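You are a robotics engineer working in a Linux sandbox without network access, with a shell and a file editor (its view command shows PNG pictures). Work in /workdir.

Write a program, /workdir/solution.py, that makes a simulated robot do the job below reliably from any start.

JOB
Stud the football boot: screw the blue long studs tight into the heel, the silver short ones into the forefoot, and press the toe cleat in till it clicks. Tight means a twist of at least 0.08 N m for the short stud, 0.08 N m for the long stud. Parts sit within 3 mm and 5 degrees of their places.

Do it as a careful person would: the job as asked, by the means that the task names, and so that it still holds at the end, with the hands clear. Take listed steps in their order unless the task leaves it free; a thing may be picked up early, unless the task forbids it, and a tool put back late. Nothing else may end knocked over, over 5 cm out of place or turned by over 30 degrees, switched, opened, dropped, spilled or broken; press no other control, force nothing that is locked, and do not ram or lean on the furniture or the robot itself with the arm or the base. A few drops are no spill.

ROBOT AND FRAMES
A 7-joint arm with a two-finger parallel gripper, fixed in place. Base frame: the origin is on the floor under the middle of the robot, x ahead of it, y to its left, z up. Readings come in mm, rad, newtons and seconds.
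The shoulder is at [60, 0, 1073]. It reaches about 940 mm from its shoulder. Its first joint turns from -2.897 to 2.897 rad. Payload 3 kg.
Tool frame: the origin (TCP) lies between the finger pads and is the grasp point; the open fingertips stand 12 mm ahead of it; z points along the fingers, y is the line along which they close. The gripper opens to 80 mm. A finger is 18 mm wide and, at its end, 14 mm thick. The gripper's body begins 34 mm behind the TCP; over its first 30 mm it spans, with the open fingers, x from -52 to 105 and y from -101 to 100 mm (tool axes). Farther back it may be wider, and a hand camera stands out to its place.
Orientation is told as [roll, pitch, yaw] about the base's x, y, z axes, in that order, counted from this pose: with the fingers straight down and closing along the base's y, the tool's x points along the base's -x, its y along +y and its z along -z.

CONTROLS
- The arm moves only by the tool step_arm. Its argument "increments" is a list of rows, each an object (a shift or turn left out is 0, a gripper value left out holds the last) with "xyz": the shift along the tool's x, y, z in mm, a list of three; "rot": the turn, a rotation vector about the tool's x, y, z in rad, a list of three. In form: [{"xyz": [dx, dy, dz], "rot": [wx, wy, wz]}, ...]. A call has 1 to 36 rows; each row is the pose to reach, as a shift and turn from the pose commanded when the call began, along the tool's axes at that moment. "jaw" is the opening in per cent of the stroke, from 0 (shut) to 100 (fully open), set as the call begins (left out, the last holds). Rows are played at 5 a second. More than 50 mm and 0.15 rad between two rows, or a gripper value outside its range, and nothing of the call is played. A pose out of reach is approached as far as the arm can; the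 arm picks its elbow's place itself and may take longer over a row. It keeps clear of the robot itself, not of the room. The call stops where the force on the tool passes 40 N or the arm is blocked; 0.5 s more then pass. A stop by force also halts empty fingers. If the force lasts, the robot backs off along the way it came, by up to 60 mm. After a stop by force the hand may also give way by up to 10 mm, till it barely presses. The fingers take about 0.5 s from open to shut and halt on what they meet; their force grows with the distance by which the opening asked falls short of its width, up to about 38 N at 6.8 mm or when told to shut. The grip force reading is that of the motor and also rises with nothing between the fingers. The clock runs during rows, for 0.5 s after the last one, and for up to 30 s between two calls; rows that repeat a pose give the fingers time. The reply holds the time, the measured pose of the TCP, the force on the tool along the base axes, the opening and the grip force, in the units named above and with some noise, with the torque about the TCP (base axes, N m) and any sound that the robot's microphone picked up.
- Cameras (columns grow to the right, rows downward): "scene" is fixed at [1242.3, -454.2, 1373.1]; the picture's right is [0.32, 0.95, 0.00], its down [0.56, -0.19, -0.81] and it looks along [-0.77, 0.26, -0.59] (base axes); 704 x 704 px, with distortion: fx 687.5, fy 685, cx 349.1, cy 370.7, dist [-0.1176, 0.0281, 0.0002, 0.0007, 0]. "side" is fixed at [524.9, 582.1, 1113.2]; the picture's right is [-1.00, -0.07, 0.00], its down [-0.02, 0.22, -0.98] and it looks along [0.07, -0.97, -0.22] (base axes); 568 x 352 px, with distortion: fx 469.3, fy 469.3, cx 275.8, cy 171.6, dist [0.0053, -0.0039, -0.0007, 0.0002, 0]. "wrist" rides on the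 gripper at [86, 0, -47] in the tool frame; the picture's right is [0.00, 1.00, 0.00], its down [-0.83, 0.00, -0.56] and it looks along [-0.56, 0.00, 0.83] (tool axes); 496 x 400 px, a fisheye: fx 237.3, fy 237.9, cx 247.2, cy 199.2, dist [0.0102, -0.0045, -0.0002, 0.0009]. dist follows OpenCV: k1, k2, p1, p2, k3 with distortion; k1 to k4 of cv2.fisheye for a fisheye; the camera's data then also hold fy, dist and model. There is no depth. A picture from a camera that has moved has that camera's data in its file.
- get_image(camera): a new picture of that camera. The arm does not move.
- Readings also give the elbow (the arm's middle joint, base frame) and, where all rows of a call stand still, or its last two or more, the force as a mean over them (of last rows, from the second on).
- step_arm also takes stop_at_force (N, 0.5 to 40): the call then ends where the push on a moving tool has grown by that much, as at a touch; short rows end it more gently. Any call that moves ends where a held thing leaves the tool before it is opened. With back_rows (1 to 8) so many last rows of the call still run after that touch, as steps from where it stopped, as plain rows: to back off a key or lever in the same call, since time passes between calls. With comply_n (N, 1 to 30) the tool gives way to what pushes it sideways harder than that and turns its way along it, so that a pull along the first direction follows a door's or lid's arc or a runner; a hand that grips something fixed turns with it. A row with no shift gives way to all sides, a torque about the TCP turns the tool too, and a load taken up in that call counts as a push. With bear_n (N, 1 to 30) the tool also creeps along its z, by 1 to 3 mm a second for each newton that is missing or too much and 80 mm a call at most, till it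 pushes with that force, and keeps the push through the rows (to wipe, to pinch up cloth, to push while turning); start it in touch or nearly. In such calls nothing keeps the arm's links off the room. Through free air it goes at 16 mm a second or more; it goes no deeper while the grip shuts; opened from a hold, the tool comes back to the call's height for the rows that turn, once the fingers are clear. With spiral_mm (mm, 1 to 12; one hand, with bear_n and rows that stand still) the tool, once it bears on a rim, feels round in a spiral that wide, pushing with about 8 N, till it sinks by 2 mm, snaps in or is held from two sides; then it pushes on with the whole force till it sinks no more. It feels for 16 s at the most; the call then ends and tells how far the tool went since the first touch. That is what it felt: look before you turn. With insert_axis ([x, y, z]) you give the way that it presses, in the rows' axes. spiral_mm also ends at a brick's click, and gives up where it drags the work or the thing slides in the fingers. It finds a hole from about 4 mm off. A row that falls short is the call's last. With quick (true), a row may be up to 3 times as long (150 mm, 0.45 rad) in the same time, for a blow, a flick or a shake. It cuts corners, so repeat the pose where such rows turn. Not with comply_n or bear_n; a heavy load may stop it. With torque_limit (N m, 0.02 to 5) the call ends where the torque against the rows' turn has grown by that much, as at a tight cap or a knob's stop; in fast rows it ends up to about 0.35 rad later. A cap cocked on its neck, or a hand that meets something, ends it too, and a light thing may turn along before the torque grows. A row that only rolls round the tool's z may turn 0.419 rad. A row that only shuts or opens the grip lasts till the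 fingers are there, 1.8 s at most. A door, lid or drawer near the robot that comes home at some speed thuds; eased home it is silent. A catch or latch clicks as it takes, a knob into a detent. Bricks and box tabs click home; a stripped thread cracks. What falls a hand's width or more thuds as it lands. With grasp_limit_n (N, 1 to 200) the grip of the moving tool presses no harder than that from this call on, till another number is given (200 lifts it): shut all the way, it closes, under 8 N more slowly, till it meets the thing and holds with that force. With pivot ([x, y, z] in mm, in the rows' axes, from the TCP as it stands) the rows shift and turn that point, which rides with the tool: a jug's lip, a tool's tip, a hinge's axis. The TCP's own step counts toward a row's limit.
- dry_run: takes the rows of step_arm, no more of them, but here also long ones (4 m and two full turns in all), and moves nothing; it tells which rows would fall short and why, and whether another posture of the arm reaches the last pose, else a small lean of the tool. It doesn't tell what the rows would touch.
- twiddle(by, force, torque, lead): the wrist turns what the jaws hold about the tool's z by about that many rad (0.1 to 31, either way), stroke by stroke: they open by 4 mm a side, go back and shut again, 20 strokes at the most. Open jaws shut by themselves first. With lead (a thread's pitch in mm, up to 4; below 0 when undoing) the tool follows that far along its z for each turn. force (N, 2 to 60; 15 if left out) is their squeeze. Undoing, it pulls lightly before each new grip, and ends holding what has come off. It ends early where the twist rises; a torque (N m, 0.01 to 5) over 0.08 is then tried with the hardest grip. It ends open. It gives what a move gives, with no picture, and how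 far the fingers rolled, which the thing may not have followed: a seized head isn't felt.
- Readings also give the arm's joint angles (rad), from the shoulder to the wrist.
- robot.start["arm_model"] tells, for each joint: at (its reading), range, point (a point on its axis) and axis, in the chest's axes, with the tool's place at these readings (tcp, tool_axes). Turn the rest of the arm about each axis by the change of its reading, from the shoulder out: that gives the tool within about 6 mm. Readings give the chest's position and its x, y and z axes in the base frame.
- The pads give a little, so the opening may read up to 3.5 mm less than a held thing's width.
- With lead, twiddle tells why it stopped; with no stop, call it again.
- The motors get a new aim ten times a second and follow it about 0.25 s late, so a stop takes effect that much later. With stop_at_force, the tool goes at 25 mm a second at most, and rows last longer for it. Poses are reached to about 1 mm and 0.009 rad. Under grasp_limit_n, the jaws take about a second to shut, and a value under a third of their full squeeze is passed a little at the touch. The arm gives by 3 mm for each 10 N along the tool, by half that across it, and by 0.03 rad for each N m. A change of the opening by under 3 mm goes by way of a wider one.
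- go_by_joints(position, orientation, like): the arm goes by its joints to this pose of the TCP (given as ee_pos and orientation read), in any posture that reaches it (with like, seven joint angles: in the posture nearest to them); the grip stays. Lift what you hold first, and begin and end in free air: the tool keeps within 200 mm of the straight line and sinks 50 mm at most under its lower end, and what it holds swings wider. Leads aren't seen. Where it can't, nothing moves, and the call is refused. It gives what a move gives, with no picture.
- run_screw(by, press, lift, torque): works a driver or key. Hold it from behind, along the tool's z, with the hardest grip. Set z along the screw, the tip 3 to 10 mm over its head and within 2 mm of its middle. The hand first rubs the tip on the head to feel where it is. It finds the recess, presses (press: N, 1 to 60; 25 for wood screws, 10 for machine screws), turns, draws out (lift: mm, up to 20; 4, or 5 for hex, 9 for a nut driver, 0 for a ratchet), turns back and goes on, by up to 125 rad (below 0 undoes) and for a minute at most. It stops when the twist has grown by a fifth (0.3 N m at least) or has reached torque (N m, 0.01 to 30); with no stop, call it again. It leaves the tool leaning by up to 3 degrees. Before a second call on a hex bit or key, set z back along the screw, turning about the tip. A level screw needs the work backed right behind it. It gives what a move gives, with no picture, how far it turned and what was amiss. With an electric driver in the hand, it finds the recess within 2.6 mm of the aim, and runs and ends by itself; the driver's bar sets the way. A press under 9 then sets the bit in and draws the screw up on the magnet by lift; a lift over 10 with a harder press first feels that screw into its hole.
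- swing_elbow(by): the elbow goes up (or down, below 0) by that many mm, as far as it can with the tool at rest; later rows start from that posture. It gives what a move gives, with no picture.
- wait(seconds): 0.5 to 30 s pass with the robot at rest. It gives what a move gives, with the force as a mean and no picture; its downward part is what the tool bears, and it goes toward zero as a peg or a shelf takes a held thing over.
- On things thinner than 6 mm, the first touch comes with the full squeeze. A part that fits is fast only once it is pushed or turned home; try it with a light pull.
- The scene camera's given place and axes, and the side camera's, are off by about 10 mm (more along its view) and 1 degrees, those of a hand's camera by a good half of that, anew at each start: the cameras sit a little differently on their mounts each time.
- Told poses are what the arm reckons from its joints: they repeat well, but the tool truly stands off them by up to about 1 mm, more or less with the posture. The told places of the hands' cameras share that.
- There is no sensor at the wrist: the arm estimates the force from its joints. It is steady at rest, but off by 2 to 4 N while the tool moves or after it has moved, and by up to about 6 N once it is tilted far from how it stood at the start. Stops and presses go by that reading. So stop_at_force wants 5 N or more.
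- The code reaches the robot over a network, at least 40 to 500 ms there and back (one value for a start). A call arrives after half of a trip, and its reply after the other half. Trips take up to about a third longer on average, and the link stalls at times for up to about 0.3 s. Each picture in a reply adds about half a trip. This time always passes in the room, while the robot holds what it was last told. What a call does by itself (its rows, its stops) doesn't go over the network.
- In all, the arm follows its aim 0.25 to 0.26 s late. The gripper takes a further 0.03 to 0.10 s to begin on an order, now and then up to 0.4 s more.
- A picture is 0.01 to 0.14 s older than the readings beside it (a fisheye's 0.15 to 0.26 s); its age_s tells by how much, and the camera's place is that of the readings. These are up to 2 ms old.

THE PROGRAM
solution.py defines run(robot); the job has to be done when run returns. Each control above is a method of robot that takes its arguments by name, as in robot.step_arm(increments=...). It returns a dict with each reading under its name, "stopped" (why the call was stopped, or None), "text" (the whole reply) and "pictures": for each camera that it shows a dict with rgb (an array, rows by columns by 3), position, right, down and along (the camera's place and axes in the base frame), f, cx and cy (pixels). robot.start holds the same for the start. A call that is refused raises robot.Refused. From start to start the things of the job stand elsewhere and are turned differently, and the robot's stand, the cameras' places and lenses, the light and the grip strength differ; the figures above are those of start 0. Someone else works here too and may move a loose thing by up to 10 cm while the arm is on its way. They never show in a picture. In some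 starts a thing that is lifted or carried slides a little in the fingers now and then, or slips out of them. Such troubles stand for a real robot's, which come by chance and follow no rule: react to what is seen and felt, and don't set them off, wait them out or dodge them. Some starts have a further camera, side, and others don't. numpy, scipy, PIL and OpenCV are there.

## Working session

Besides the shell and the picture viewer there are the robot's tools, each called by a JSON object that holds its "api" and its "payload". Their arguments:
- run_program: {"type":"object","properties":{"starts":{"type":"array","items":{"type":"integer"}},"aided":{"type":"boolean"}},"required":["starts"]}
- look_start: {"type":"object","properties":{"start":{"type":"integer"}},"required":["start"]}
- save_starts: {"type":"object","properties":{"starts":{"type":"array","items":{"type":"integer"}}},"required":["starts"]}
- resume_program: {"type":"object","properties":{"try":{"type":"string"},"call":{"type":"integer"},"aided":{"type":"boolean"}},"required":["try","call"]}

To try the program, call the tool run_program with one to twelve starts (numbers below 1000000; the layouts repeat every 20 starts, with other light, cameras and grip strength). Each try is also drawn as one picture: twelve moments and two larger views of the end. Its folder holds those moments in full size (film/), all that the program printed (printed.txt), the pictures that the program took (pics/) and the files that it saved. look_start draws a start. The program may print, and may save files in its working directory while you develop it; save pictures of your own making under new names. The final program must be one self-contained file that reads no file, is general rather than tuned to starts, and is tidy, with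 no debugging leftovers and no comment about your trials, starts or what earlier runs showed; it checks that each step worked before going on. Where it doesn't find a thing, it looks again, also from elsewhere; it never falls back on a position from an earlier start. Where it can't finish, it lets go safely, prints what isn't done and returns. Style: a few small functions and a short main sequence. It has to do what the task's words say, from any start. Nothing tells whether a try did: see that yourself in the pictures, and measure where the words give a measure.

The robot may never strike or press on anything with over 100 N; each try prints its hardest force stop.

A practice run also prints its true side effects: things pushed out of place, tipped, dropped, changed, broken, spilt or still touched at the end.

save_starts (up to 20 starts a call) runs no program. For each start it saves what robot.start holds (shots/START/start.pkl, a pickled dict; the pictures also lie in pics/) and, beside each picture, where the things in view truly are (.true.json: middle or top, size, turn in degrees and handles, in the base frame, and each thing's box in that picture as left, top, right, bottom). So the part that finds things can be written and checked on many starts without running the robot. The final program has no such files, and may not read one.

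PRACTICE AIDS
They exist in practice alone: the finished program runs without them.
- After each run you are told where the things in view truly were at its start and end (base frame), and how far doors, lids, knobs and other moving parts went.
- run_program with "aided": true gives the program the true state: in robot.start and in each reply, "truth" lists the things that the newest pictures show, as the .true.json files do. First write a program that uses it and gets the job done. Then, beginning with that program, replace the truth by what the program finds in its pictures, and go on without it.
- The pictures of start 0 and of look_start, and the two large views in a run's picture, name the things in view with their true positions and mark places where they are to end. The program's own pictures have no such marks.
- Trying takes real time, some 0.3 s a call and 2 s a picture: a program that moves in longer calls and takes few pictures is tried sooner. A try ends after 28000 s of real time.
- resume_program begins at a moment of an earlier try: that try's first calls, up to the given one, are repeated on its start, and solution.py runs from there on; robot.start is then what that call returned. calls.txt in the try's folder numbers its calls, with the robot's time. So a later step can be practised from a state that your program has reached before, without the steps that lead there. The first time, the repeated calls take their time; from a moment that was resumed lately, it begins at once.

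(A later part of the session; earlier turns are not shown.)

```bash
cd /workdir && cat src/b_find.py src/c_parts.py src/d_bench.py src/e_plan.py x_dev.py
```

```text
# ---------------------------------------------------------------- finding the boot and the block

SOCKET = [(0, 0, r, r, r) for r in (3.7, 5.3)]
SLOT = [(0, 0, 3.8, 11.75, 2.8), (0, 0, 6, 14, 5)]
BLOCK = [(0, 0, 85, 45, 0)] + [(x, y, 3.25, 3.25, 3.25) for x, y, _ in HOLES]


def edge_field(image, blur, spread, noise):
    """Edge strength, evened out for contrast, times the cosine and sine of twice its normal's angle."""
    light = cv2.GaussianBlur(np.log(image.astype(np.float32) + 20), (0, 0), blur)
    gx, gy = cv2.Sobel(light, -1, 1, 0) / 8, cv2.Sobel(light, -1, 0, 1) / 8
    xx, yy, xy = (gx * gx).mean(2), (gy * gy).mean(2), (gx * gy).mean(2)
    return np.dstack([xx - yy, 2 * xy]) / (cv2.GaussianBlur(xx + yy, (0, 0), spread) + noise ** 2)[..., None]


def plane_edges(view, points, step):
    return edge_field(view.warp(points), .5 / step, 1.5 / step, .015 * step) * view.sees(points)[..., None]


def outline_fit(edges, outline, step, angle=0.):
    """How well rounded rectangles (x, y, half sizes, radius) fit the edges, at each point of a plane."""
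    size = np.ceil(max(half for _, _, *halves in outline for half in halves)) + 4
    points, kernel = (grid(size, size, step) @ turn(angle * UP))[..., :2], 0
    for x, y, half_x, half_y, radius in outline:
        q = abs(points - [x, y]) - [half_x - radius, half_y - radius]
        distance = np.linalg.norm(np.maximum(q, 0), axis=2) + np.minimum(q.max(2), 0) - radius
        kernel = kernel + np.exp(-(distance / step / .9) ** 2 + 2j * np.arctan2(*np.gradient(distance)))
    kernel /= abs(kernel).sum()
    return cv2.filter2D(edges[..., 0], -1, kernel.real) + cv2.filter2D(edges[..., 1], -1, kernel.imag)


def summit(score, points, near, radius):
    """The best scoring point within a radius, between the pixels, and its score."""
    allowed = np.where(gap(points, near) < radius, score, -9)[1:-1, 1:-1]
    i, j = np.add(np.unravel_index(allowed.argmax(), allowed.shape), 1)
    di, dj = (np.clip((a - c) / min(2 * (a + c) - 4 * b, -1e-6), -1, 1)
              for a, b, c in (score[i - 1:i + 2, j], score[i, j - 1:j + 2]))
    p = points[i, j]
    return p + di * (points[i + 1, j] - p) + dj * (points[i, j + 1] - p), score[i, j]


def find_patch(view, z, halves, colour, away=None):
    """The oblong within reach that stands out most in a colour, and how clearly it does."""
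    points = grid(550, 900, 5) + [350, 0, z]
    seen = view.sees(points)
    value = view.warp(points) @ np.float32(colour)
    value[~seen] = np.median(value[seen])
    seen &= (gap(points, SHOULDER) < 900) & (away is None or gap(points, away) > 190)
    found = []
    for angle in rad(np.arange(0, 180, 6)):
        outside = beyond(Pose(0, turn(angle * UP)), halves, grid(160, 160, 5))
        (inner, inner2), (outer, outer2) = ([cv2.filter2D(value ** n, -1, zone / zone.sum()) for n in (1, 2)]
                                            for zone in (outside < -4, abs(outside - 19) < 11))
        score = seen * (inner - outer) / (np.sqrt(abs(inner2 - inner ** 2 + outer2 - outer ** 2)) + 15)
        found.append((Pose(points.reshape(-1, 3)[score.argmax()], turn(angle * UP)), score.max()))
    return max(found, key=lambda f: f[1])


def over(point, roll, ahead, z):
    """A hand pose for looking at a point that lies ahead of the fingers on the camera's side."""
    R = tool(azimuth(point) + np.pi + rad(roll))
    return within_reach(Pose(level(point - ahead * R[:, 0], z), R))


def search_patch(arm, z, halves, colour, away=None):
    """Finds an oblong from above: where the scene camera shows it, else anywhere round the robot."""
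    guess, _ = find_patch(arm.look('scene'), z, halves, colour, away)
    for place in [guess.p] + [SHOULDER + turn(a * UP) @ [650, 0, 0] for a in (0, .8, 1.6, -.8, -1.6)]:
        arm.move(over(place, 0, -30, TABLE + 340), jaw=100)
        arm.call('swing_elbow', by=200)
        pose, score = find_patch(arm.look(), z, halves, colour, away)
        if score > 1.3:
            return pose
    raise Trouble('the boot or the stud block is not to be seen')


def spot_sockets(view, boot, wide):
    """Where the sockets are in a picture, as (number, pixel, score); wide allows for a raw camera pose."""
    plane = grid(160, 90, .5)
    score = outline_fit(plane_edges(view, boot.world(plane), .5), SOCKET, .5)
    guess = SEATS[:6]
    if wide:
        near, tries = cv2.dilate(score, np.ones((9, 9))), []
        for scale, angle in product(np.arange(.84, 1.19, .03), rad(np.arange(-9, 10, 3))):
            spots = scale * SEATS[:6] @ turn(angle * UP)
            total = sum(near[i - 56:i + 57, j - 56:j + 57] for j, i, _ in np.int32(2 * (spots + [160, 90, 0])))
            tries.append((total.max(), spots + grid(28, 28, .5).reshape(-1, 3)[total.argmax()]))
        guess = max(tries, key=lambda t: t[0])[1]
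    peaks = [summit(score, plane, spot, 3.5) for spot in guess]
    return [(k, view.project(boot.world(p)), s) for k, (p, s) in enumerate(peaks) if s > .35]


def adjust(views, boot):
    """Fits the wrist camera's mount and the boot's pose to the sockets seen in several views."""
    def misfit(x):
        pose = Pose(x[6:9], turn(x[9:12]) @ boot.R)
        errors = [[pose.p[2] - boot.p[2]]]
        for view, spots in zip(views, seen):
            view.correct(x[:6])
            pixels = view.project(pose.world(x[12] * SEATS))
            errors += [pixels[k] - pixel for k, pixel, _ in spots]
        return np.concatenate(errors)

    x = np.r_[np.zeros(6), boot.p, 0, 0, 0, 1]
    for wide in (True, False, False):
        seen = [spot_sockets(view, Pose(x[6:9], turn(x[9:12]) @ boot.R), wide) for view in views]
        x = least_squares(misfit, x, loss='soft_l1', f_scale=.5, x_scale='jac').x
        errors = misfit(x)
    print('#adjust', x.round(3).tolist(), len(errors) // 2, np.median(abs(errors)).round(2))
    if len(errors) < 30 or np.median(abs(errors)) > .6:
        raise Trouble('the sockets are not to be made out')
    return x[:6], Pose(x[6:9], turn(x[9:12]) @ boot.R)


def calibrate(arm):
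    """Finds the boot and learns from its sockets how the wrist camera sits."""
    boot = search_patch(arm, SOLE, (125, 42), (1, 0, -1))
    views = []
    for roll, ahead, z in ((-90, 40, 110), (-90, 0, 70), (0, 10, 130), (0, -20, 70),
                           (90, 40, 110), (90, 0, 70), (180, 60, 110), (180, 0, 70)):
        arm.move(over(boot.p, roll, ahead, SOLE + z))
        views.append(arm.look())
    boot = max(boot, Pose(boot.p, turn(np.pi * UP) @ boot.R),
               key=lambda b: sum(s for view in views[::2] for *_, s in spot_sockets(view, b, True)))
    arm.mount, boot = adjust(views, boot)
    boss = min(boot.world(SEATS[:6]), key=lambda p: gap(p, SHOULDER))
    probe = Pose(boss + 12.5 * UP, tool(azimuth(boss) + rad(270)))
    arm.move(probe.shifted(60 * UP), jaw=0)
    arm.move(probe.shifted(10 * UP))
    if not arm.touch(probe.shifted(-8 * UP)):
        raise Trouble('the sole is not where it was seen')
    boot = boot.shifted((arm.pose.p[2] - probe.p[2]) * UP)
    arm.rise(100, jaw=100)
    arm.mount, boot = adjust(views, boot)
    return boot, views


def fit_block(views, block, angles):
    """The block's pose near a guess, trying turns in degrees, and how well its outline fits there."""
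    plane = grid(125, 85, 1)
    edges = np.mean([plane_edges(view, block.world(plane), 1) for view in views], 0)
    point, score, angle = max(((*summit(outline_fit(edges, BLOCK, 1, angle), plane, np.zeros(2), 25), angle)
                               for angle in rad(angles)), key=lambda found: found[1])
    return Pose(block.world(point), turn(angle * UP) @ block.R), score


# ---------------------------------------------------------------- the studs and the cleat

FOOT = 9.5  # from a part's origin, where it is held, down to the end of its pin or tongue
Part = namedtuple('Part', 'kind tilt pose floor score fit')


def ring(height, radius, half_x=0., half_y=0., n=24):
    angles = (np.arange(n) + .5) * 2 * np.pi / n
    x, y = np.cos(angles), np.sin(angles)
    return np.c_[radius * x + half_x * np.sign(x), radius * y + half_y * np.sign(y), np.full(n, height - FOOT)]


class Shape:
    """Convex pieces, each spanned by rings, and the tilts in degrees at which the whole can rest."""

    def __init__(self, rests, *pieces):
        self.rests, self.corners = rests, np.vstack([np.vstack(rings) for rings in pieces])
        hulls, bits = [ConvexHull(np.vstack(rings)) for rings in pieces], []
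        self.faces = [np.unique(hull.equations.round(6), axis=0) for hull in hulls]
        for piece, hull in enumerate(hulls):
            for (i, corner), j in np.ndenumerate(hull.neighbors):
                left, right = hull.equations[[i, j], :3]
                if j > i and left @ right < .9995:
                    a, b = hull.points[np.delete(hull.simplices[i], corner)]
                    n = int(np.linalg.norm(b - a) / 1.5) + 1
                    bits += [(a + (b - a) * (k + .5) / n, (b - a) / n, left, right, piece) for k in range(n)]
        self.middle, self.along, self.left, self.right, self.piece = map(np.array, zip(*bits))
        self.sharp = (self.left * self.right).sum(1) < .87

    def edges(self, eye):
        """Middles and extents of the bits of edge that show from a place."""
        left, right = self.left @ eye > 0, self.right @ eye > 0
        shown = np.flatnonzero((left != right) | left & right & self.sharp)
        for piece, faces in enumerate(self.faces):
            slope = faces[:, :3] @ eye + 1e-9
            meets = -(self.middle[shown] @ faces[:, :3].T + faces[:, 3] + .02) / slope
            missed = np.maximum(meets[:, slope < 0].max(1), 0) > meets[:, slope > 0].min(1)
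            shown = shown[missed | (self.piece[shown] == piece)]
        return self.middle[shown], self.along[shown]

    def resting(self, tilt, heading, point):
        R = turn(heading * UP) @ turn([0, rad(tilt), 0])
        return Pose(point - (self.corners @ R[2]).min() * UP, R)


def stud(length, lying):
    return Shape((0, 40, 90, lying, 180), [ring(0, 2.4, n=12), ring(5.5, 2.4, n=12)],
                 [ring(5.5, 9.24, n=6), ring(13.5, 9.24, n=6)], [ring(13.5, 7.9), ring(length, 5)])


SHAPES = {'long stud': stud(23.5, 107), 'short stud': stud(18.5, 122), 'toe cleat': Shape(
    (0, 90, 180), [ring(0, 1.5, .7, 8.9, 16), ring(1.2, 1.8, 1, 9.2, 16), ring(6, 1.8, 1, 9.2, 16)],
    [ring(6, 3.3, 2.7, 10.7, 16), ring(15, 3.3, 2.7, 10.7, 16), ring(20, .5, 2.7, 10.5, 16)])}


def match(shape, pose, views, shifts, floor=-np.inf):
    """The best of a grid of shifts by the pictures' edges: its score, its score per pixel and the pose."""
    total = length = 0
    for view in views:
        middle, along = shape.edges(pose.local(view.camera.p))
        middle, along = pose.world(middle), along @ pose.R.T
        start, end = (view.project((middle + half * along)[middle[:, 2] > floor]) for half in (-.5, .5))
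        pixels, angle = (start + end) / 2, 2 * bearing((end - start).T)
        crowd = np.exp(-((pixels[:, None] - pixels) ** 2).sum(2) / 8) * np.cos(angle[:, None] - angle).clip(0)
        weight = gap(start, end) / np.maximum(1, crowd @ gap(start, end) / 5)
        moves = view.project(pose.p + shifts.reshape(-1, 1, 3)) - view.project(pose.p)
        edges = cv2.remap(view.edges, np.float32(pixels + moves), None, cv2.INTER_LINEAR)
        agree = (-edges[..., 0] * np.cos(angle) - edges[..., 1] * np.sin(angle)).clip(-.5, 1.6)
        score = ((agree - .45) @ weight).reshape(shifts.shape[:2])
        total, length = total + (score + cv2.dilate(score, np.ones((3, 3)))) / 2, length + weight.sum()
    return total.max(), total.max() / length + .45, pose.shifted(shifts.reshape(-1, 3)[total.argmax()])


def fit_part(kind, tilt, point, views, floor):
    """The part of this kind and tilt, with its lowest point near the given one, that fits the pictures best."""
    shape = SHAPES[kind]
    headings = rad(np.arange(0, 360 if tilt % 180 else 180 if kind == 'toe cleat' else 60, 12))
    for shifts in (grid(7, 7, 1), grid(1.4, 1.4, .35)):
        (score, fit, pose), heading = max(
            ((match(shape, shape.resting(tilt, h, point), views, shifts, floor - .2), h) for h in headings),
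            key=lambda found: found[0][0])
        point, headings = level(pose.p, point[2]), heading + rad(np.arange(-9, 10, 3))
    return Part(kind, tilt, pose, floor, score, fit)


def ring_fit(view, points, block):
    """How much like the middle of a part each point of a level grid looks, leaving out the block's edges."""
    rays = points - view.camera.p
    base, top = (beyond(block, BLOCK_HALVES, points + rays * (z - points[..., 2:]) / rays[..., 2:])
                 for z in (TABLE, BLOCK_TOP))
    edges = edge_field(view.warp(points), .8, 2.5, .012)
    edges[(abs(top) < 2) | (abs(np.minimum(base, top)) < 2)] = 0
    return np.ma.array(outline_fit(edges, [(0, 0, r, r, r) for r in (6, 7.5, 9, 10.5)], 1), mask=~view.sees(points))


def spot_parts(views, block, centre, radius):
    """What may be parts, best first; till seen from close by, each counts as an upright stud of its colour."""
    points = grid(radius + 15, radius + 15, 1) + level(centre, TABLE + FOOT)
    fits = np.ma.array([[ring_fit(view, points + z * UP, block) for view in views] for z in (0, 14)])
    fits = (fits.count(1) > 1) * fits.mean(1).filled(0)
    raised = beyond(block, BLOCK_HALVES, points) < 0
    score, points[raised, 2] = np.where(raised, fits[1], fits[0]), TABLE + FOOT + 14
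    peaks = (score == cv2.dilate(score, np.ones((13, 13)))) & (score > .17) & (gap(points, centre) < radius)
    parts = []
    for point, value in zip(points[peaks], score[peaks]):
        _, green, blue = np.median([view.warp(point + grid(4, 4, 2)).mean((0, 1))
                                    for view in views if view.sees(point)] or [np.zeros(3)], 0) + 20
        kind = 'long stud' if blue > 1.16 * green else 'short stud'
        parts.append(Part(kind, 0, Pose(point, np.eye(3)), point[2] - FOOT, value, None))
    return sorted(parts, key=lambda part: -part.score)


def identify(spot, views, block):
    """The part that best explains close views of a spot: on the table, on the block or in one of its holes."""
    point = spot.pose.p
    views, outside = [view for view in views if view.sees(point)], beyond(block, BLOCK_HALVES, point)
    floors = [floor for floor, there in ((TABLE, outside > -4), (BLOCK_TOP, outside < 4)) if there]
    guesses = [(kind, tilt, floor, floor) for floor in floors
               for kind in SHAPES if (kind == 'long stud') == (spot.kind == 'long stud')
               for tilt in SHAPES[kind].rests]
    if gap(block.world(HOLES), point).min() < 7:
        guesses.append((spot.kind, 0, BLOCK_TOP - 5.5, BLOCK_TOP))
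    if gap(block.world(BLOCK_SLOT), point) < 12:
        guesses.append(('toe cleat', 0, BLOCK_TOP + 1, BLOCK_TOP + 7))
    return max((fit_part(kind, tilt, level(point, foot), views, floor) for kind, tilt, foot, floor in guesses),
< truncated lines 274-284 >
...AND = np.vstack([box((-26, 26), (-102, 102), (-100, -36), 14), box((-52, -20), (-20, 20), (-85, -45), 14),
                  box((20, 100), (-22, 22), (-90, -50), 14), box((-65, 65), (-65, 65), (-260, -100), 28)])
BALL = np.array([unit(corner) for corner in box((-1, 1), (-1, 1), (-1, -.01), .6)])
CHART_CORNER, CHART_SIZE = np.array([-1100, -1200]), 2400


def body(pose, opening):
    """Points all over the fingers, the hand, the wrist and the forearm."""
    finger = FINGER + [0, opening / 2, 0]
    wrist, hinge, elbow, _ = posture(pose)
    return np.vstack([pose.world(np.vstack([finger, finger * [1, -1, 1], HAND])),
                      *(wrist + side * hinge + 60 * BALL for side in (-70, 70)),
                      *(point + 85 * BALL for point in np.linspace(wrist, elbow, 6))])


def cells(points):
    return np.int32(points[..., :2] - CHART_CORNER + .5).clip(0, CHART_SIZE - 1)


def map_table(views, block, boot):
    """Points of bare table with how far it stays bare round them, and the outlines of the clutter on it."""
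    points = grid(560, 560, 5) + level((block.p + boot.p) / 2, TABLE)
    hues = np.ma.array([np.diff(np.log(view.warp(points, cv2.blur(view.rgb, (3, 3))) + 20.)) for view in views],
                       mask=[np.dstack([~view.sees(points)] * 2) for view in views])
    from_block, from_boot = beyond(block, BLOCK_HALVES, points), beyond(boot, BOOT_HALVES, points)
    votes = abs(hues - np.ma.median(hues[:, abs(from_block - 60) < 30].reshape(-1, 2), 0)).max(3) < .09
    share = votes.mean(0).filled(0)
    seen = (votes.count(0) > 1) & (gap(points, points.mean((0, 1))) < 560)
    plain = cv2.morphologyEx(np.uint8(seen & (share > .7)), cv2.MORPH_OPEN, np.ones((9, 9)))
    _, labels = cv2.connectedComponents(plain | (from_boot < 100) | (from_block < 50))
    frame = cv2.minAreaRect(np.argwhere(plain & (labels == labels.flat[from_block.argmin()]))[:, ::-1])
    inside = cv2.fillConvexPoly(np.zeros_like(plain), np.int32(cv2.boxPoints(frame)), 1)
    bare = cv2.medianBlur(np.uint8(seen & (share > .3) | (from_block < 30)), 5)
    clutter = inside & seen & ~bare & (from_boot > 60)
    outlines, _ = cv2.findContours(cv2.morphologyEx(clutter, cv2.MORPH_OPEN, np.ones((5, 5))),
                                   cv2.RETR_EXTERNAL, cv2.CHAIN_APPROX_SIMPLE)
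    room = 5 * cv2.distanceTransform(bare & inside, cv2.DIST_L2, 5)
    return points[::3, ::3][room[::3, ::3] > 38], [points[line[:, 0, 1], line[:, 0, 0]] for line in outlines]


class Bench:
    """What is known of the things on the table, and the moves that depend on it."""

    def __init__(self, arm):
        self.arm, self.parts, self.fitted, self.failed, self.holding = arm, [], [], [], None
        self.boot, views = calibrate(arm)
        above = self.find_block()
        self.bare, self.clutter = map_table(views + above, self.block, self.boot)
        self.note_parts(above, self.block.p)

    def find_block(self):
        self.arm.rise(max(TABLE + 260 - self.arm.pose.p[2], 0))
        guess, views = search_patch(self.arm, BLOCK_TOP, BLOCK_HALVES, (1, .3, -.6), self.boot.p), []
        for roll in (-90, 0, 90, 180):
            self.arm.move(over(guess.p, roll, -15, TABLE + 245))
            views.append(self.arm.look())
        self.block, _ = fit_block(views, guess, np.add.outer([0, 180], np.arange(-8, 9)).ravel())
        return views

    def note_parts(self, views, centre, radius=260):
        """Replaces what was known of the parts round a place by what the pictures show."""
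        self.parts = [part for part in self.parts if gap(part.pose.p, centre) > radius]
        self.chart()
        self.parts += [spot for spot in spot_parts(views, self.block, centre, radius)
                       if self.height(spot.pose.p) < SOLE and gap(self.bare, spot.pose.p).min() < 55]
        print('#survey', [(s.kind[0], round(float(s.score), 2), s.pose.p[:2].round().tolist()) for s in self.parts])
        self.chart()

    def doubt(self, grip):
        """A surcharge on grips much like those that have failed."""
        return sum(gap(grip.pose.p, pose.p) < 15 and np.trace(grip.pose.R.T @ pose.R) > 2.9 for pose in self.failed) / 2

    def chart(self, without=()):
        """Draws how high things stand over the table, a cell to the millimetre."""
        corners = np.array([[-1, -1, 0], [1, -1, 0], [1, 1, 0], [-1, 1, 0]])
        things = [(self.block.world(corners * [*BLOCK_HALVES, 0]), BLOCK_TOP + 1, 1),
                  (self.block.world(corners * [6, 15, 0] + BLOCK_SLOT), BLOCK_TOP + 7, 1),
                  (self.boot.world(corners * [*BOOT_HALVES, 0]), SOLE + 2, 12)]
        things += [(outline, TABLE + 230, 50) for outline in self.clutter]
        for part in self.parts + self.fitted:
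            if not any(part is other for other in without) and (part.fit or part.score > .22):
                points = part.pose.world(SHAPES[part.kind].corners)
                things.append((points[ConvexHull(points[:, :2]).vertices], points[:, 2].max() + 2, 1 if part.fit else 8))
        self.heights = np.zeros((CHART_SIZE, CHART_SIZE), np.uint8)
        for outline, top, rim in sorted(things, key=lambda thing: thing[1]):
            cv2.fillPoly(self.heights, [cells(outline)], round(top - TABLE))
            cv2.polylines(self.heights, [cells(outline)], True, round(top - TABLE), rim)

    def height(self, points):
        return TABLE + self.heights[cells(points)[..., 1], cells(points)[..., 0]]

    def clash(self, pose, opening, margin):
        """How far the arm would have to rise from a pose to be clear of everything by a margin sideways."""
        points = body(pose, opening)
        return max((self.height(points + shift) - points[:, 2]).max() for shift in margin * ring(FOOT, 1, n=6))

    def allows(self, pose, opening, margin):
        return posture(pose)[3] and self.clash(pose, opening, margin) < 0

    def travel(self, goal, **args):
        """Takes the hand to a pose, or as near over it as is clear: upright on the way, and over what is between."""
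        arm = self.arm
        upright = [within_reach(Pose(p, tool(bearing(R[:, 0])))) for p, R in (arm.pose, goal)]
        poses = arm.path(*upright, goal)
        opening = max(arm.width, .8 * args.get('jaw', 0))
        heights = np.array([p[2] + max(self.clash(Pose(p, R), opening, 10) + 18, 0) for p, R in poses])
        apart = abs(np.subtract.outer(*[np.arange(len(poses))] * 2))
        heights = (heights - 25 * (apart - 1).clip(0)).max(1)
        poses = [within_reach(Pose(level(p, z), R)) for (p, R), z in zip(poses, heights)]
        if arm.follow(arm.path(Pose(level(arm.pose.p, heights[0]), arm.pose.R)) + poses, **args) \
                or arm.miss(poses[-1]) > 12:
            raise Trouble('the arm did not get where it was sent')
        if arm.state['elbow'][2] < posture(arm.pose)[2][2] - 20:
            arm.call('swing_elbow', by=200)

    def look_round(self, point, ahead, z):
        """Pictures of a point from three sides."""
        rolls, views = (-80, 40, 160), []
        for roll in rolls if self.arm.state['joint angles'][6] > -.7 else rolls[::-1]:
            self.travel(over(point, roll, ahead, z), jaw=100)
            views.append(self.arm.look())
        return views

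    def inspect(self, point):
        """Looks closely at a place and works out which parts lie there, and how."""
        views = self.look_round(point, 25, TABLE + 70)
        if beyond(self.block, BLOCK_HALVES, point) < 50:
            block, score = fit_block(views, self.block, np.arange(-3, 3.1, .75))
            print('#block', round(score, 2), (block.p - self.block.p).round(1))
            self.block = block
        found = []
        spots = spot_parts(views, self.block, point, 55)
        print('#spots', [(s.kind[0], round(float(s.score), 2)) for s in spots])
        for spot in spots[:6]:
            if all(gap(spot.pose.p, part.pose.p) > 13 for part in found):
                part = identify(spot, views, self.block)
                print('#seen', part.kind, part.tilt, part.pose.p.round(1), round(part.score), round(part.fit, 2))
                found += [part] if part.fit > .58 else []
        self.parts = found + [part for part in self.parts if gap(part.pose.p, point) > 48
                              and all(gap(part.pose.p, other.pose.p) > 14 for other in found)]
        self.chart()
        return found


# ---------------------------------------------------------------- choosing a grip

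PITCHES = np.arange(-32, 53, 2)  # degrees that the hand can lean on the table
MOVES_LEFT = {0: 1, 40: 2, 90: 2.4, 107: 3, 122: 3, 180: 3.6}  # by a part's tilt
# A grip that is not for fitting the part says at which pitch to put it down, and at which tilt it will rest.
Grip = namedtuple('Grip', 'pose width opening release rest')


def put_down(part, R):
    """What is left to do, the best pitch and the resting tilt for a part that is taken with the hand so turned."""
    axis = R.T @ part.pose.R[:, 2]
    tilts = np.degrees(np.arccos((np.sin(rad(PITCHES)) * axis[0] - np.cos(rad(PITCHES)) * axis[2]).clip(-1, 1)))
    return min((MOVES_LEFT[rest] + abs(tilt - rest) / 25 + (pitch / 160) ** 2, pitch, rest)
               for rest in SHAPES[part.kind].rests for pitch, tilt in zip(PITCHES, tilts) if abs(tilt - rest) < 8)


def least_depth(height, pitch, ahead):
    """How far along the fingers a point at this height has to lie for their tips to be off the ground."""
    return 12 - (height - 9 * abs(np.sin(rad(pitch))) - ahead * np.sin(rad(pitch))) / np.cos(rad(pitch))


def ways_to_grip(part, block):
    """Yields grips with what they cost: mostly the moves that are then left till the part is fitted."""
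    shape, cleat = SHAPES[part.kind], part.kind == 'toe cleat'
    all_round = not cleat and part.tilt % 180 == 0
    own = bearing(part.pose.R[:, 1]) - np.pi / 2
    for swing, pitch in product(range(0, 360, 10), (0, -10, 10, -20, 20, -26, 30, -32, 36, 40, 44, 48, 52)):
        heading = rad(swing) + (bearing(block.R[:, 0]) if all_round else own)
        R = tool(heading, rad(pitch))
        if part.tilt and (all_round or swing % 180 == 0):
            cost, release, rest = put_down(part, R)
        else:
            cost, release, rest = MOVES_LEFT[part.tilt], pitch, part.tilt
        skew = abs(np.cos(3 * (heading - own))) / 20 if all_round else abs(np.sin(2 * (heading - own))) / 2
        across = shape.corners @ part.pose.R.T @ R[:, 1]
        ways = []
        for ahead in (0, -1.5, 1.5, -3, 3, -6.5, 6.5):
            depth = max(least_depth(part.pose.p[2] - part.floor - .7, pitch, ahead),
                        least_depth(shape.resting(rest, 0, 0).p[2] + .5, release, ahead), 5)
            ways += [(cost, ahead, depth, release) for depth in {depth, max(depth, 10)} if depth < 11]
            if part.tilt == pitch == 0 and (swing % 180 == 90 if cleat else ahead == 0):
                ways.append((0, ahead, 10, None))
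        for (cost, ahead, depth, release), spare in product(ways, (10, 5)):
            pose = Pose(part.pose.p - R @ [ahead, -(across.max() + across.min()) / 2, depth], R)
            yield (cost + skew + (pitch / 160) ** 2 + (depth / 20) ** 2 + (ahead / 10) ** 2 + .5 / spare,
                   Grip(pose, np.ptp(across), np.ptp(across) + spare, release, rest))


def choose_grip(bench, part):
    """The cheapest grip that is clear; failing that, one that may nudge the neighbours."""
    ways = sorted(((cost + extra + bench.doubt(grip), margin, grip) for cost, grip in ways_to_grip(part, bench.block)
                   for margin, extra in ((3.5, 0), (2.2, .2), (1, 1.4))), key=lambda way: way[0])
    for ignored in ([part], bench.parts):
        bench.chart(ignored)
        for cost, margin, grip in ways:
            if bench.allows(grip.pose, grip.opening, margin):
                print('#grip', round(cost, 2), 'margin', margin, 'angles', np.degrees(tool_angles(grip.pose.R)).round(),
                      'in hand', grip.pose.local(part.pose.p).round(1), 'open', grip.opening.round(1), 'release', grip.release)
                bench.chart()
                return grip
    raise Trouble(f'there is no way to take hold of a {part.kind}')


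def choose_station(bench, part, grip):
    """The hand's pose for putting a part down near by, on bare table and with room for the next grip."""
    held = grip.pose.inside(part.pose)
    bench.chart([part])
    next_grips = (((0, PITCHES[0]), (180, PITCHES[-1])) if grip.rest >= 90
                  else ((0, 0), (180, 0)) if grip.rest else ((90, 0), (-90, 0)))
    for margin in (15, 6):
        for spot in sorted(bench.bare, key=lambda point: gap(point, part.pose.p)):
            if gap(spot, SHOULDER) > 775 or bench.height(spot + grid(35, 35, 5)).max() > TABLE:
                continue
            for heading in azimuth(spot) + rad([-70, -90, 80, -50, 100, -30, -110, 60, 120, 180, 150, 210]):
                R = tool(heading, rad(grip.release))
                lying = R @ held.R
                pose = Pose(spot - (SHAPES[part.kind].corners @ lying[2]).min() * UP - R @ held.p, R)
                again = spot + 16 * UP + 10 * unit(level(spot - SHOULDER, 0))
                if bench.allows(pose.shifted(2 * UP), grip.opening, margin) and any(
                        bench.allows(Pose(again, tool(bearing(lying[:, 1]) + rad(swing - 90), rad(pitch))), 40, margin)
                        for swing, pitch in next_grips):
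                    bench.chart()
                    return pose
    raise Trouble(f'there is no room to put a {part.kind} down')


# ---- dev logging
import pickle,time
LOG=[]; _print=print; ARM=[]
def print(*a):
    _print(f"{ARM[0].state['clock']:.0f}s c{NC[0]}" if ARM else '',*a,flush=True)
NC=[0]
_call=Arm.call
def call(self,control,**args):
    if not ARM: ARM.append(self)
    NC[0]+=1
    r=_call(self,control,**args)
    if r.get('heard'): print('#heard',r['heard'])
    if r['stopped'] and 'stop_at_force' not in args and control!='twiddle': print('#stopped',r['stopped'][:200],r['ee_pos'],r['gripper_width'])
    return r
Arm.call=call
def look(self,camera='wrist'):
    NC[0]+=1
    r=self.robot.get_image(camera=camera); pic=r['pictures'][camera]
    v=View(pic,self.mount) if camera=='wrist' else View(pic); v.truth=r.get('truth')
    f=__import__('sys')._getframe(1)
    LOG.append(dict(pic={**pic,'rgb':cv2.imencode('.png',pic['rgb'])[1]},cam=camera,pose=tuple(self.pose),mount=self.mount,truth=r.get('truth'),width=self.width,call=NC[0],who=f.f_code.co_name+'/'+f.f_back.f_code.co_name,extra=EXTRA.copy()))
    return v
Arm.look=look
EXTRA={}
_take=take
def take(bench,part,grip):
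    held=_take(bench,part,grip); EXTRA.update(held=tuple(held),kind=part.kind,boot=tuple(bench.boot),block=tuple(bench.block),release=grip.release); bench.arm.look(); return held
_run=run
def run(robot):
    t=time.time()
    try: _run(robot)
    finally: pickle.dump(LOG,open('log.pkl','wb')); print('#real',round(time.time()-t),'cpu',round(time.process_time()))
```

```bash
cd /workdir && grep -v '#survey' runs/025_start81/printed.txt | cut -c1-260 | head -120; ls runs/025_start81 runs/025_start81/film
```

```text
28s c22 #adjust [-0.522, 0.069, 6.637, -0.013, 0.013, -0.0, 413.003, 446.104, 864.988, 0.001, -0.001, -0.005, 0.999] 43 0.2
43s c26 #adjust [-0.526, 0.173, 6.474, -0.013, 0.013, -0.0, 413.005, 446.103, 865.174, 0.0, 0.0, 0.0, 0.999] 43 0.19
87s c46 #block 0.7 [-1.1 -0.1  0. ]
87s c46 #spots [('l', 0.42), ('l', 0.35), ('s', 0.21), ('s', 0.2), ('s', 0.19), ('s', 0.17)]
87s c46 #seen long stud 0 [616.2 102.8 729.5] 346 0.99
87s c46 #seen long stud 107 [665.2 120.2 728.8] 397 0.96
87s c46 #seen toe cleat 90 [714.3 121.2 725.9] -112 0.3
87s c46 #seen toe cleat 0 [635.5 171.5 745.5] -167 0.25
87s c46 #seen toe cleat 0 [697.6  89.1 729.5] -168 0.21
87s c46 #seen toe cleat 90 [671.2  68.8 725.9] -200 0.16
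87s c46 #grip 2.32 margin 3.5 angles [-36. -26.  -0.] in hand [ 0.  -0.   7.5] open 28.5 release 40
114s c54 #touched [ 0.1 -0.  -0.4]
118s c58 #width 17.2 expected 18.5 force 44.1
125s c62 #stopped stopped in row 1: the held thing left the tool; the commanded pose is now the measured one [675.4, 103.5, 756.0] 0.0
125s c62 the arm did not get where it was sent; trying again
125s c62 # clock: 125.2
ee_pos: [675.4, 103.5, 756.0]
orientation: [0.001, -0.005, 0.328]
contact_force: [-0.6, 0.1, 1.9]
wrist_torque: [-0.01, 0.13, -0.02]
gripper_width: 0.0
gripper_force: 34.3
joint angles: [0.41, 0.75, -0.239, 1.88, 0.321, 0.545, -0.372]
elbow: [319.1, 90.9, 1250.0]
joints allow a turn about the tool's z of: [2.793, -4.014]
chest position: [0.0, -0.0, 1073.0]
chest axes: [[1.0, 0.0, 0.0], [0.0, 1.0, 0.0], [0.0, 0.0, 1.0]]
stopped in row 1: the held thing left the tool; the commanded pose is now the measured one
140s c69 #block 0.83 [ 0.  -0.1  0. ]
140s c69 #spots [('s', 0.61), ('l', 0.51), ('s', 0.19)]
140s c69 #seen short stud 0 [589.9 137.2 729.5] 368 1.01
140s c69 #seen long stud 0 [616.2 102.8 729.5] 434 1.08
140s c69 #seen toe cleat 0 [641.2 101.5 729.5] -162 0.24
140s c69 #grip 0.3 margin 3.5 angles [-124.    0.   -0.] in hand [-0. -0. 10.] open 26.3 release None
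161s c79 #width 15.2 expected 16.3 force 43.9
169s c86 #seat 0 [-0.5  0.6 -0. ] 0.92 lean 0.0
172s c88 #contact [0.2 0.  0.5]
231s c89 #twiddle 15.0 [360.1, 368.3, 882.9] None
289s c90 #twiddle 30.0 [359.7, 370.0, 880.4] None
355s c91 #twiddle 40.4 [359.9, 369.2, 879.8] the twist at the wrist rose to the torque asked for
369s c92 #twiddle 41.1 [360.3, 369.6, 879.9] the twist at the wrist rose to the torque asked for
382s c99 #seated [(270, 0.95, 0.0), (405, 1.05, 0.4), (218, 0.77, 0.4), (21, 0.48, 1.3), (-39, 0.39, 3.1)]
421s c118 #block 0.54 [-1.2 -0.5  0. ]
421s c118 #spots [('l', 0.47), ('s', 0.2), ('s', 0.2), ('s', 0.2), ('s', 0.2)]
421s c118 #seen long stud 90 [676.2  95.6 728. ] 394 0.96
421s c118 #seen toe cleat 90 [715.9 133.6 725.9] -186 0.19
421s c118 #seen toe cleat 0 [721.3  92.9 729.5] -104 0.31
421s c118 #seen toe cleat 90 [697.9  84.6 725.9] -147 0.26
421s c118 #seen toe cleat 0 [697.6 108.6 729.5] -105 0.32
421s c118 #grip 1.64 margin 3.5 angles [-168.  -32.   -0.] in hand [0. 0. 9.] open 28.5 release 52
442s c124 #touched [ 0.3 -0.2 -0.1]
445s c128 #width 17.2 expected 18.5 force 44.1
458s c135 #set down True [-0.6  0.1  0.5] 17.2
476s c145 #spots [('l', 0.55), ('s', 0.25), ('s', 0.23), ('s', 0.22), ('s', 0.19), ('s', 0.19)]
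476s c145 #seen long stud 0 [680.6  94.3 729.5] 422 1.07
476s c145 #seen toe cleat 90 [731.6  91.  725.9] -117 0.29
476s c145 #seen toe cleat 90 [711.6 108.6 725.9] -148 0.26
476s c145 #seen short stud 0 [678.9 109.6 729.5] -87 0.32
476s c145 #seen toe cleat 90 [701.3  82.6 725.9] -166 0.24
476s c145 #seen toe cleat 0 [645.9 122.3 729.5] -55 0.38
476s c145 #grip 0.31 margin 3.5 angles [-4.  0. -0.] in hand [ 0. -0. 10.] open 26.6 release None
498s c153 #width 15.2 expected 16.6 force 43.7
502s c156 #stopped stopped in row 13: the held thing left the tool; the commanded pose is now the measured one [607.3, 208.6, 816.6] 0.0
502s c156 the arm did not get where it was sent; trying again
502s c156 # clock: 502.1
ee_pos: [607.3, 208.6, 816.6]
orientation: [-0.003, 0.002, 2.309]
contact_force: [-2.8, -0.3, 2.3]
wrist_torque: [-0.04, -0.36, -0.19]
gripper_width: 0.0
gripper_force: 33.9
joint angles: [0.187, 0.518, 0.171, 2.08, -0.164, 0.55, -1.833]
elbow: [281.0, 56.0, 1307.1]
joints allow a turn about the tool's z of: [4.712, -2.269]
chest position: [0.0, 0.1, 1073.0]
chest axes: [[1.0, 0.0001, -0.0001], [-0.0001, 1.0, 0.0], [0.0001, 0.0, 1.0]]
stopped in row 13: the held thing left the tool; the commanded pose is now the measured one
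542s c176 #block 0.83 [-0.9 -0.5  0. ]
542s c176 #spots [('l', 0.5), ('s', 0.49), ('s', 0.42), ('s', 0.23), ('s', 0.18), ('s', 0.18), ('s', 0.17)]
542s c176 #seen long stud 107 [626.8 145.7 744.8] 380 0.86
542s c176 #seen short stud 0 [590.2 137.1 729.5] 252 0.83
542s c176 #seen toe cleat 0 [649.2 189.4 746.5] 29 0.49
542s c176 #seen toe cleat 0 [659.9 172.8 745.5] -110 0.31
542s c176 #seen toe cleat 0 [614.5 159.  745.5] -177 0.23
542s c176 #seen toe cleat 0 [582.1 158.1 729.5] -22 0.42
542s c176 #grip 2.35 margin 3.5 angles [-144.  -20.   -0.] in hand [-0. -0.  8.] open 28.5 release 46
569s c184 #width 17.2 expected 18.5 force 43.8
583s c193 #set down True [ 0.3 -0.4  1.1] 17.2
601s c203 #spots [('l', 0.62), ('s', 0.27), ('s', 0.22), ('s', 0.19), ('s', 0.19), ('s', 0.19)]
601s c203 #seen long stud 40 [681.9  95.  728.8] 327 0.93
601s c203 #seen toe cleat 90 [733.   89.6 725.9] -108 0.3
601s c203 #seen toe cleat 90 [711.5 108.7 725.9] -150 0.26
601s c203 #seen toe cleat 90 [667.3 105.3 725.9] -198 0.2
601s c203 #seen toe cleat 0 [645.6 122.7 729.5] -44 0.39
601s c203 #seen toe cleat 90 [701.9  81.6 725.9] -174 0.23
601s c203 #grip 1.17 margin 3.5 angles [ 90. -10.  -0.] in hand [ 0.  -0.   5.6] open 28.5 release 30
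627s c210 #touched [-0.   0.5 -0.3]
631s c214 #width 17.6 expected 18.5 force 44.6
635s c217 #stopped stopped in row 12: the held thing left the tool; the commanded pose is now the measured one [681.7, 95.6, 758.2] 0.0
635s c217 the arm did not get where it was sent; trying again
635s c217 # clock: 634.9
ee_pos: [681.7, 95.6, 758.2]
orientation: [0.0, -0.003, -0.709]
contact_force: [-1.5, -1.6, 3.7]
wrist_torque: [0.21, -0.16, 0.04]
gripper_width: 0.0
gripper_force: 34.3
joint angles: [0.323, 0.744, -0.169, 1.866, 0.213, 0.546, 0.724]
elbow: [324.1, 74.0, 1250.0]
joints allow a turn about the tool's z of: [1.745, -5.061]
chest position: [0.0, -0.0, 1073.0]
chest axes: [[1.0, 0.0, 0.0], [0.0, 1.0, 0.0], [0.0, 0.0, 1.0]]
stopped in row 12: the held thing left the tool; the commanded pose is now the measured one
675s c238 #block 0.88 [-0.4  0.2  0. ]
675s c238 #spots [('l', 0.45), ('s', 0.22), ('s', 0.19), ('s', 0.18), ('s', 0.18)]
675s c238 #seen long stud 90 [675.  147.7 728. ] 312 0.86
675s c238 #seen toe cleat 90 [726.1 147.  725.9] -99 0.32
675s c238 #seen toe cleat 0 [692.7 131.  729.5] -146 0.25
675s c238 #seen toe cleat 0 [704.4 109.7 729.5] -172 0.21
675s c238 #seen toe cleat 0 [667.7 160.1 745.5] -128 0.29
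runs/025_start81:
calls.txt
film
film.png
log.pkl
pics
printed.txt
solution.py

runs/025_start81/film:
00_0s.png
01_18s.png
02_54s.png
03_80s.png
04_114s.png
05_159s.png
06_384s.png
07_489s.png
08_591s.png
09_710s.png
10_1017s.png
11_1153s.png
```

```bash
cd /workdir && F='^(ee_pos|orientation|contact_force|wrist_torque|gripper_|joint|elbow|chest|stopped in)'; grep -v '#survey' runs/025_start81/printed.txt | grep -Ev "$F" | awk '!/#seen/ || $NF>0.5' | cut -c1-200 | sed -n '62,200p'
```

```text
741s c263 #seen long stud 90 [696.6 107.3 728. ] 373 0.95
741s c263 #grip 1.64 margin 3.5 angles [-57. -32.  -0.] in hand [ 0. -0.  9.] open 28.5 release 52
761s c269 #touched [ 0.3 -0.  -0.4]
765s c273 #width 17.6 expected 18.5 force 43.4
783s c282 #set down True [ 0.3 -0.2 -0.3] 17.6
803s c293 #spots [('l', 0.5), ('s', 0.23), ('s', 0.22), ('s', 0.18)]
803s c293 #seen long stud 0 [696.9 110.  729.5] 396 1.02
803s c293 #grip 0.31 margin 3.5 angles [-55.   0.  -0.] in hand [ 0. -0. 10.] open 26.7 release None
822s c303 #width 15.2 expected 16.7 force 44.0
832s c310 #seat 1 [0.4 0.5 0. ] 0.84 lean 0.0
836s c312 #contact [ 0.6 -0.1 -0.8]
894s c313 #twiddle 15.0 [410.2, 352.3, 882.8] None
944s c314 #twiddle 30.0 [410.0, 352.3, 880.7] None
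988s c315 #twiddle 37.7 [409.9, 352.9, 880.1] the twist at the wrist rose to the torque asked for
1017s c316 #twiddle 38.7 [409.7, 352.1, 880.0] the twist at the wrist rose to the torque asked for
1046s c317 #twiddle 39.8 [410.1, 352.1, 880.9] the twist at the wrist rose to the torque asked for
1046s c317 the stud did not screw tight; trying again
1046s c317 # clock: 1046.3
mean force: [-2.22, 1.32, 4.05]
fingers rolled: 1.082
strokes: 4
stopped: the twist at the wrist rose to the torque asked for
1114s c349 #spots [('s', 0.24), ('s', 0.23), ('s', 0.22), ('s', 0.21), ('s', 0.21), ('s', 0.21), ('s', 0.19), ('s', 0.19), ('s', 0.18), ('s', 0.17)]
1149s c362 Not done: long stud, short stud, short stud, short stud, short stud, toe cleat (no long stud is to be found).
1153s c363 #real 1664 cpu 149
```

```bash
cd /workdir && F='^(ee_pos|orientation|contact_force|wrist_torque|gripper_|joint|elbow|chest|stopped in)'; grep -v '#survey' runs/025_start86/printed.txt | grep -Ev "$F" | awk '!/#seen/ || $NF>0.5' | cut -c1-200 | head -150
```

```text
28s c22 #adjust [4.945, 1.631, -3.533, -0.004, -0.001, -0.008, 26.201, 727.069, 865.025, -0.002, -0.006, -0.06, 1.0] 44 0.34
44s c26 #adjust [4.974, 1.614, -3.67, -0.004, -0.001, -0.008, 26.2, 727.077, 865.118, -0.0, -0.0, -0.0, 1.001] 44 0.35
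84s c45 #block 0.82 [-1.1 -0.1  0. ]
84s c45 #spots [('l', 0.48), ('s', 0.21), ('s', 0.21), ('s', 0.2), ('s', 0.19), ('s', 0.18)]
84s c45 #seen long stud 90 [303.3 602.6 728. ] 292 0.87
84s c45 #grip 1.64 margin 3.5 angles [-90. -32.  -0.] in hand [-0.  0.  9.] open 28.5 release 52
106s c51 #touched [-0.3 -0.3 -0.5]
110s c55 #width 17.4 expected 18.5 force 34.6
125s c65 #set down True [-0.4  0.8  1.1] 17.4
147s c75 #spots [('l', 0.59), ('s', 0.21), ('s', 0.18), ('s', 0.17)]
147s c75 #seen long stud 0 [302.8 572.4 729.5] 369 1.03
147s c75 #grip 0.31 margin 3.5 angles [-20.  -0.  -0.] in hand [ 0. -0. 10.] open 26.7 release None
165s c84 #width 15.5 expected 16.7 force 35.0
173s c91 #seat 0 [-0.4 -0.9 -0. ] 0.74 lean 0.0
177s c93 #contact [ 0.2 -0.1 -0.8]
236s c94 #twiddle 15.0 [-60.5, 693.3, 881.0] None
286s c95 #twiddle 30.0 [-60.0, 693.1, 878.5] None
337s c96 #twiddle 37.6 [-60.1, 693.3, 877.6] the twist at the wrist rose to the torque asked for
352s c97 #twiddle 38.6 [-60.0, 692.9, 877.6] the twist at the wrist rose to the torque asked for
366s c98 #twiddle 39.7 [-59.9, 693.3, 877.8] the twist at the wrist rose to the torque asked for
366s c98 the stud did not screw tight; trying again
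366s c98 # clock: 366.4
mean force: [0.19, 1.21, -2.11]
fingers rolled: 1.1
strokes: 3
stopped: the twist at the wrist rose to the torque asked for
386s c107 #block 0.69 [ 1.3 -0.4  0. ]
386s c107 #spots [('l', 0.5), ('s', 0.21), ('s', 0.19), ('s', 0.18), ('s', 0.18)]
386s c107 #seen long stud 0 [475.6 614.6 729.5] 322 0.96
386s c107 #grip 0.31 margin 3.5 angles [150.   0.  -0.] in hand [ 0. -0. 10.] open 26.5 release None
416s c119 #width 15.2 expected 16.5 force 34.8
425s c127 #seat 0 [-4.3 -2.4  0. ] 0.46 lean 0.0
429s c130 the hand met something on its way down; trying again
429s c130 # clock: 428.8
443s c138 #set down True [-0.1 -0.   0.1] 15.2
458s c147 #block 0.51 [-0.2  0.1  0. ]
458s c147 #spots [('l', 0.56), ('s', 0.22), ('s', 0.2), ('s', 0.17)]
458s c147 #seen long stud 0 [514.1 617.  729.5] 386 1.07
458s c147 #grip 0.31 margin 3.5 angles [-20.  -0.  -0.] in hand [ 0. -0. 10.] open 26.7 release None
482s c158 #width 15.2 expected 16.7 force 35.1
492s c166 #seat 0 [ 3.4 -1.9 -0. ] 0.45 lean 0.0
495s c169 the hand met something on its way down; trying again
495s c169 # clock: 495.2
511s c177 #set down True [-0.   0.2  0.2] 15.2
526s c186 #block 0.49 [ 0. -0.  0.]
526s c186 #spots [('l', 0.54), ('s', 0.23), ('s', 0.19), ('s', 0.17)]
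526s c186 #seen long stud 0 [514.1 616.4 729.5] 349 1.01
526s c186 #grip 0.31 margin 3.5 angles [-20.  -0.  -0.] in hand [ 0. -0. 10.] open 26.7 release None
548s c195 #width 15.5 expected 16.7 force 34.9
557s c203 #seat 0 [4.  3.3 0. ] 0.49 lean 0.0
561s c206 the hand met something on its way down; trying again
561s c206 # clock: 560.9
576s c214 #set down True [ 0.3 -0.1 -0.4] 15.5
592s c223 #block 0.54 [-0.   0.1  0. ]
592s c223 #spots [('l', 0.53), ('s', 0.21), ('s', 0.21), ('s', 0.2), ('s', 0.18), ('s', 0.18)]
592s c223 #seen long stud 0 [512.1 617.  729.5] 381 1.07
592s c223 #grip 0.31 margin 3.5 angles [-20.  -0.  -0.] in hand [ 0. -0. 10.] open 26.7 release None
616s c232 #width 15.5 expected 16.7 force 34.9
626s c240 #seat 0 [-4.3 -1.3  0. ] 0.44 lean 0.0
629s c243 the hand met something on its way down; trying again
629s c243 # clock: 629.2
643s c251 #set down False [ 0.3 -0.2 -1.6] 15.5
658s c260 #block 0.54 [0.1 0.1 0. ]
658s c260 #spots [('l', 0.54), ('s', 0.23), ('s', 0.19), ('s', 0.18), ('s', 0.18), ('s', 0.17)]
658s c260 #seen long stud 0 [512.8 617.4 729.5] 356 1.02
658s c260 #grip 0.31 margin 3.5 angles [-20.  -0.  -0.] in hand [ 0. -0. 10.] open 26.3 release None
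686s c271 #width 15.5 expected 16.3 force 34.9
694s c277 #seat 0 [-3.6 -1.9  0. ] 0.45 lean 0.0
697s c280 the hand met something on its way down; trying again
697s c280 # clock: 697.2
711s c288 #set down True [ 0.1  0.2 -0.9] 15.5
714s c291 Not done: long stud, long stud, short stud, short stud, short stud, short stud, toe cleat (the long stud would not go in).
717s c292 #real 1104 cpu 80
```

```bash
cd /workdir && for d in runs/022* runs/023* runs/024* runs/025*; do echo $d $(stat -c '%y' $d/solution.py | cut -c12-19) $(stat -c '%y' $d/printed.txt | cut -c12-19) $(stat -c '%y' $d/film.png | cut -c12-19) $(ls -t $d/pics | tail -1 | xargs -I{} stat -c '%y' $d/pics/{} | cut -c12-19) $(tail -1 $d/calls.txt | cut -c1-60) $(grep -h '#real' $d/printed.txt); done; nproc; free -m; ps aux | head -30
```

```text
runs/022_start69 18:07:05 18:07:59 00:00:00 00:00:00 38 72.5 s get_image
runs/022_start74 18:07:09 18:08:04 00:00:00 00:00:00 38 74.7 s get_image
runs/023_start60 18:11:36 18:12:43 00:00:00 00:00:00 38 63.1 s get_image
runs/023_start61 18:11:06 18:12:19 00:00:00 00:00:00 38 67.4 s get_image
runs/023_start62 18:10:33 18:11:44 00:00:00 00:00:00 38 69.5 s get_image
runs/023_start63 18:10:33 18:11:45 00:00:00 00:00:00 38 77.4 s get_image
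runs/023_start64 18:10:32 18:11:44 00:00:00 00:00:00 38 67.3 s get_image
runs/023_start65 18:11:03 18:12:15 00:00:00 00:00:00 38 64.7 s get_image
runs/023_start66 18:11:05 18:12:19 00:00:00 00:00:00 38 70.5 s get_image
runs/023_start67 18:11:03 18:12:22 00:00:00 00:00:00 38 78.4 s get_image
runs/023_start68 18:10:33 18:11:40 00:00:00 00:00:00 38 66.2 s get_image
runs/024_start70 18:14:44 18:15:58 00:00:00 00:00:00 38 74.8 s get_image
runs/024_start71 18:14:05 18:15:19 00:00:00 00:00:00 38 70.3 s get_image
runs/024_start72 18:14:09 18:15:32 00:00:00 00:00:00 38 78.9 s get_image
runs/024_start73 18:14:11 18:15:31 00:00:00 00:00:00 38 71.7 s get_image
runs/024_start75 18:14:34 18:15:50 00:00:00 00:00:00 38 75.7 s get_image
runs/024_start76 18:15:04 18:16:04 00:00:00 00:00:00 38 70.0 s get_image
runs/024_start77 18:14:42 18:16:00 00:00:00 00:00:00 38 69.4 s get_image
runs/024_start78 18:14:09 18:15:30 00:00:00 00:00:00 38 75.8 s get_image
runs/024_start79 18:14:38 18:16:00 00:00:00 00:00:00 38 76.2 s get_image
runs/025_start81 18:50:45 19:18:31 00:00:00 00:00:00 363 1152.7 s step_arm 1153s c363 #real 1664 cpu 149
runs/025_start86 18:50:45 19:09:10 00:00:00 00:00:00 292 716.6 s step_arm 717s c292 #real 1104 cpu 80
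2
               total        used        free      shared  buff/cache   available
Mem:            3984         308        3698          13         200        3675
Swap:              0           0           0
USER       PID %CPU %MEM    VSZ   RSS TTY      STAT START   TIME COMMAND
root         1  0.3  0.3  65568 13372 ?        S<Ll 15:23   0:51 /process_api --firecracker-init --addr 0.0.0.0:2024 --max-ws-buffer-size 32768 --block-local-connections --log-vsock-port 5002 --control-vsock-port 5001 --listen-vsock-port 2024 --tcp-readiness-only --auth-required
root         2  0.0  0.0      0     0 ?        S    15:23   0:00 [kthreadd]
root         3  0.0  0.0      0     0 ?        S    15:23   0:00 [pool_workqueue_release]
root         4  0.0  0.0      0     0 ?        I<   15:23   0:00 [kworker/R-rcu_gp]
root         5  0.0  0.0      0     0 ?        I<   15:23   0:00 [kworker/R-sync_wq]
root         6  0.0  0.0      0     0 ?        I<   15:23   0:00 [kworker/R-kvfree_rcu_reclaim]
root         7  0.0  0.0      0     0 ?        I<   15:23   0:00 [kworker/R-slub_flushwq]
root         8  0.0  0.0      0     0 ?        I<   15:23   0:00 [kworker/R-netns]
root        10  0.0  0.0      0     0 ?        I<   15:23   0:00 [kworker/0:0H-kblockd]
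root        13  0.0  0.0      0     0 ?        I<   15:23   0:00 [kworker/R-mm_percpu_wq]
root        14  0.0  0.0      0     0 ?        S    15:23   0:00 [ksoftirqd/0]
root        15  0.0  0.0      0     0 ?        I    15:23   0:01 [rcu_preempt]
root        16  0.0  0.0      0     0 ?        S    15:23   0:00 [rcu_exp_par_gp_kthread_worker/0]
root        17  0.0  0.0      0     0 ?        S    15:23   0:00 [rcu_exp_gp_kthread_worker]
root        18  0.0  0.0      0     0 ?        S    15:23   0:00 [migration/0]
root        19  0.0  0.0      0     0 ?        I<   15:23   0:00 [kworker/R-vmap_drain]
root        20  0.0  0.0      0     0 ?        I<   15:23   0:00 [kworker/R-vmap_drain_helpers]
root        21  0.0  0.0      0     0 ?        S    15:23   0:00 [cpuhp/0]
root        22  0.0  0.0      0     0 ?        S    15:23   0:00 [cpuhp/1]
root        23  0.0  0.0      0     0 ?        S    15:23   0:00 [migration/1]
root        24  0.0  0.0      0     0 ?        S    15:23   0:00 [ksoftirqd/1]
root        26  0.0  0.0      0     0 ?        I<   15:23   0:00 [kworker/1:0H-kblockd]
root        27  0.0  0.0      0     0 ?        S    15:23   0:00 [kdevtmpfs]
root        28  0.0  0.0      0     0 ?        I<   15:23   0:00 [kworker/R-inet_frag_wq]
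root        29  0.0  0.0      0     0 ?        I    15:23   0:00 [rcu_tasks_kthread]
root        30  0.0  0.0      0     0 ?        I    15:23   0:00 [rcu_tasks_rude_kthread]
root        31  0.0  0.0      0     0 ?        I<   15:23   0:00 [kworker/R-cgroup_pidlist_destroy]
root        32  0.0  0.0      0     0 ?        S    15:23   0:00 [kauditd]
root        33  0.0  0.0      0     0 ?        S<   15:23   0:00 [pr/ttyS0]
```

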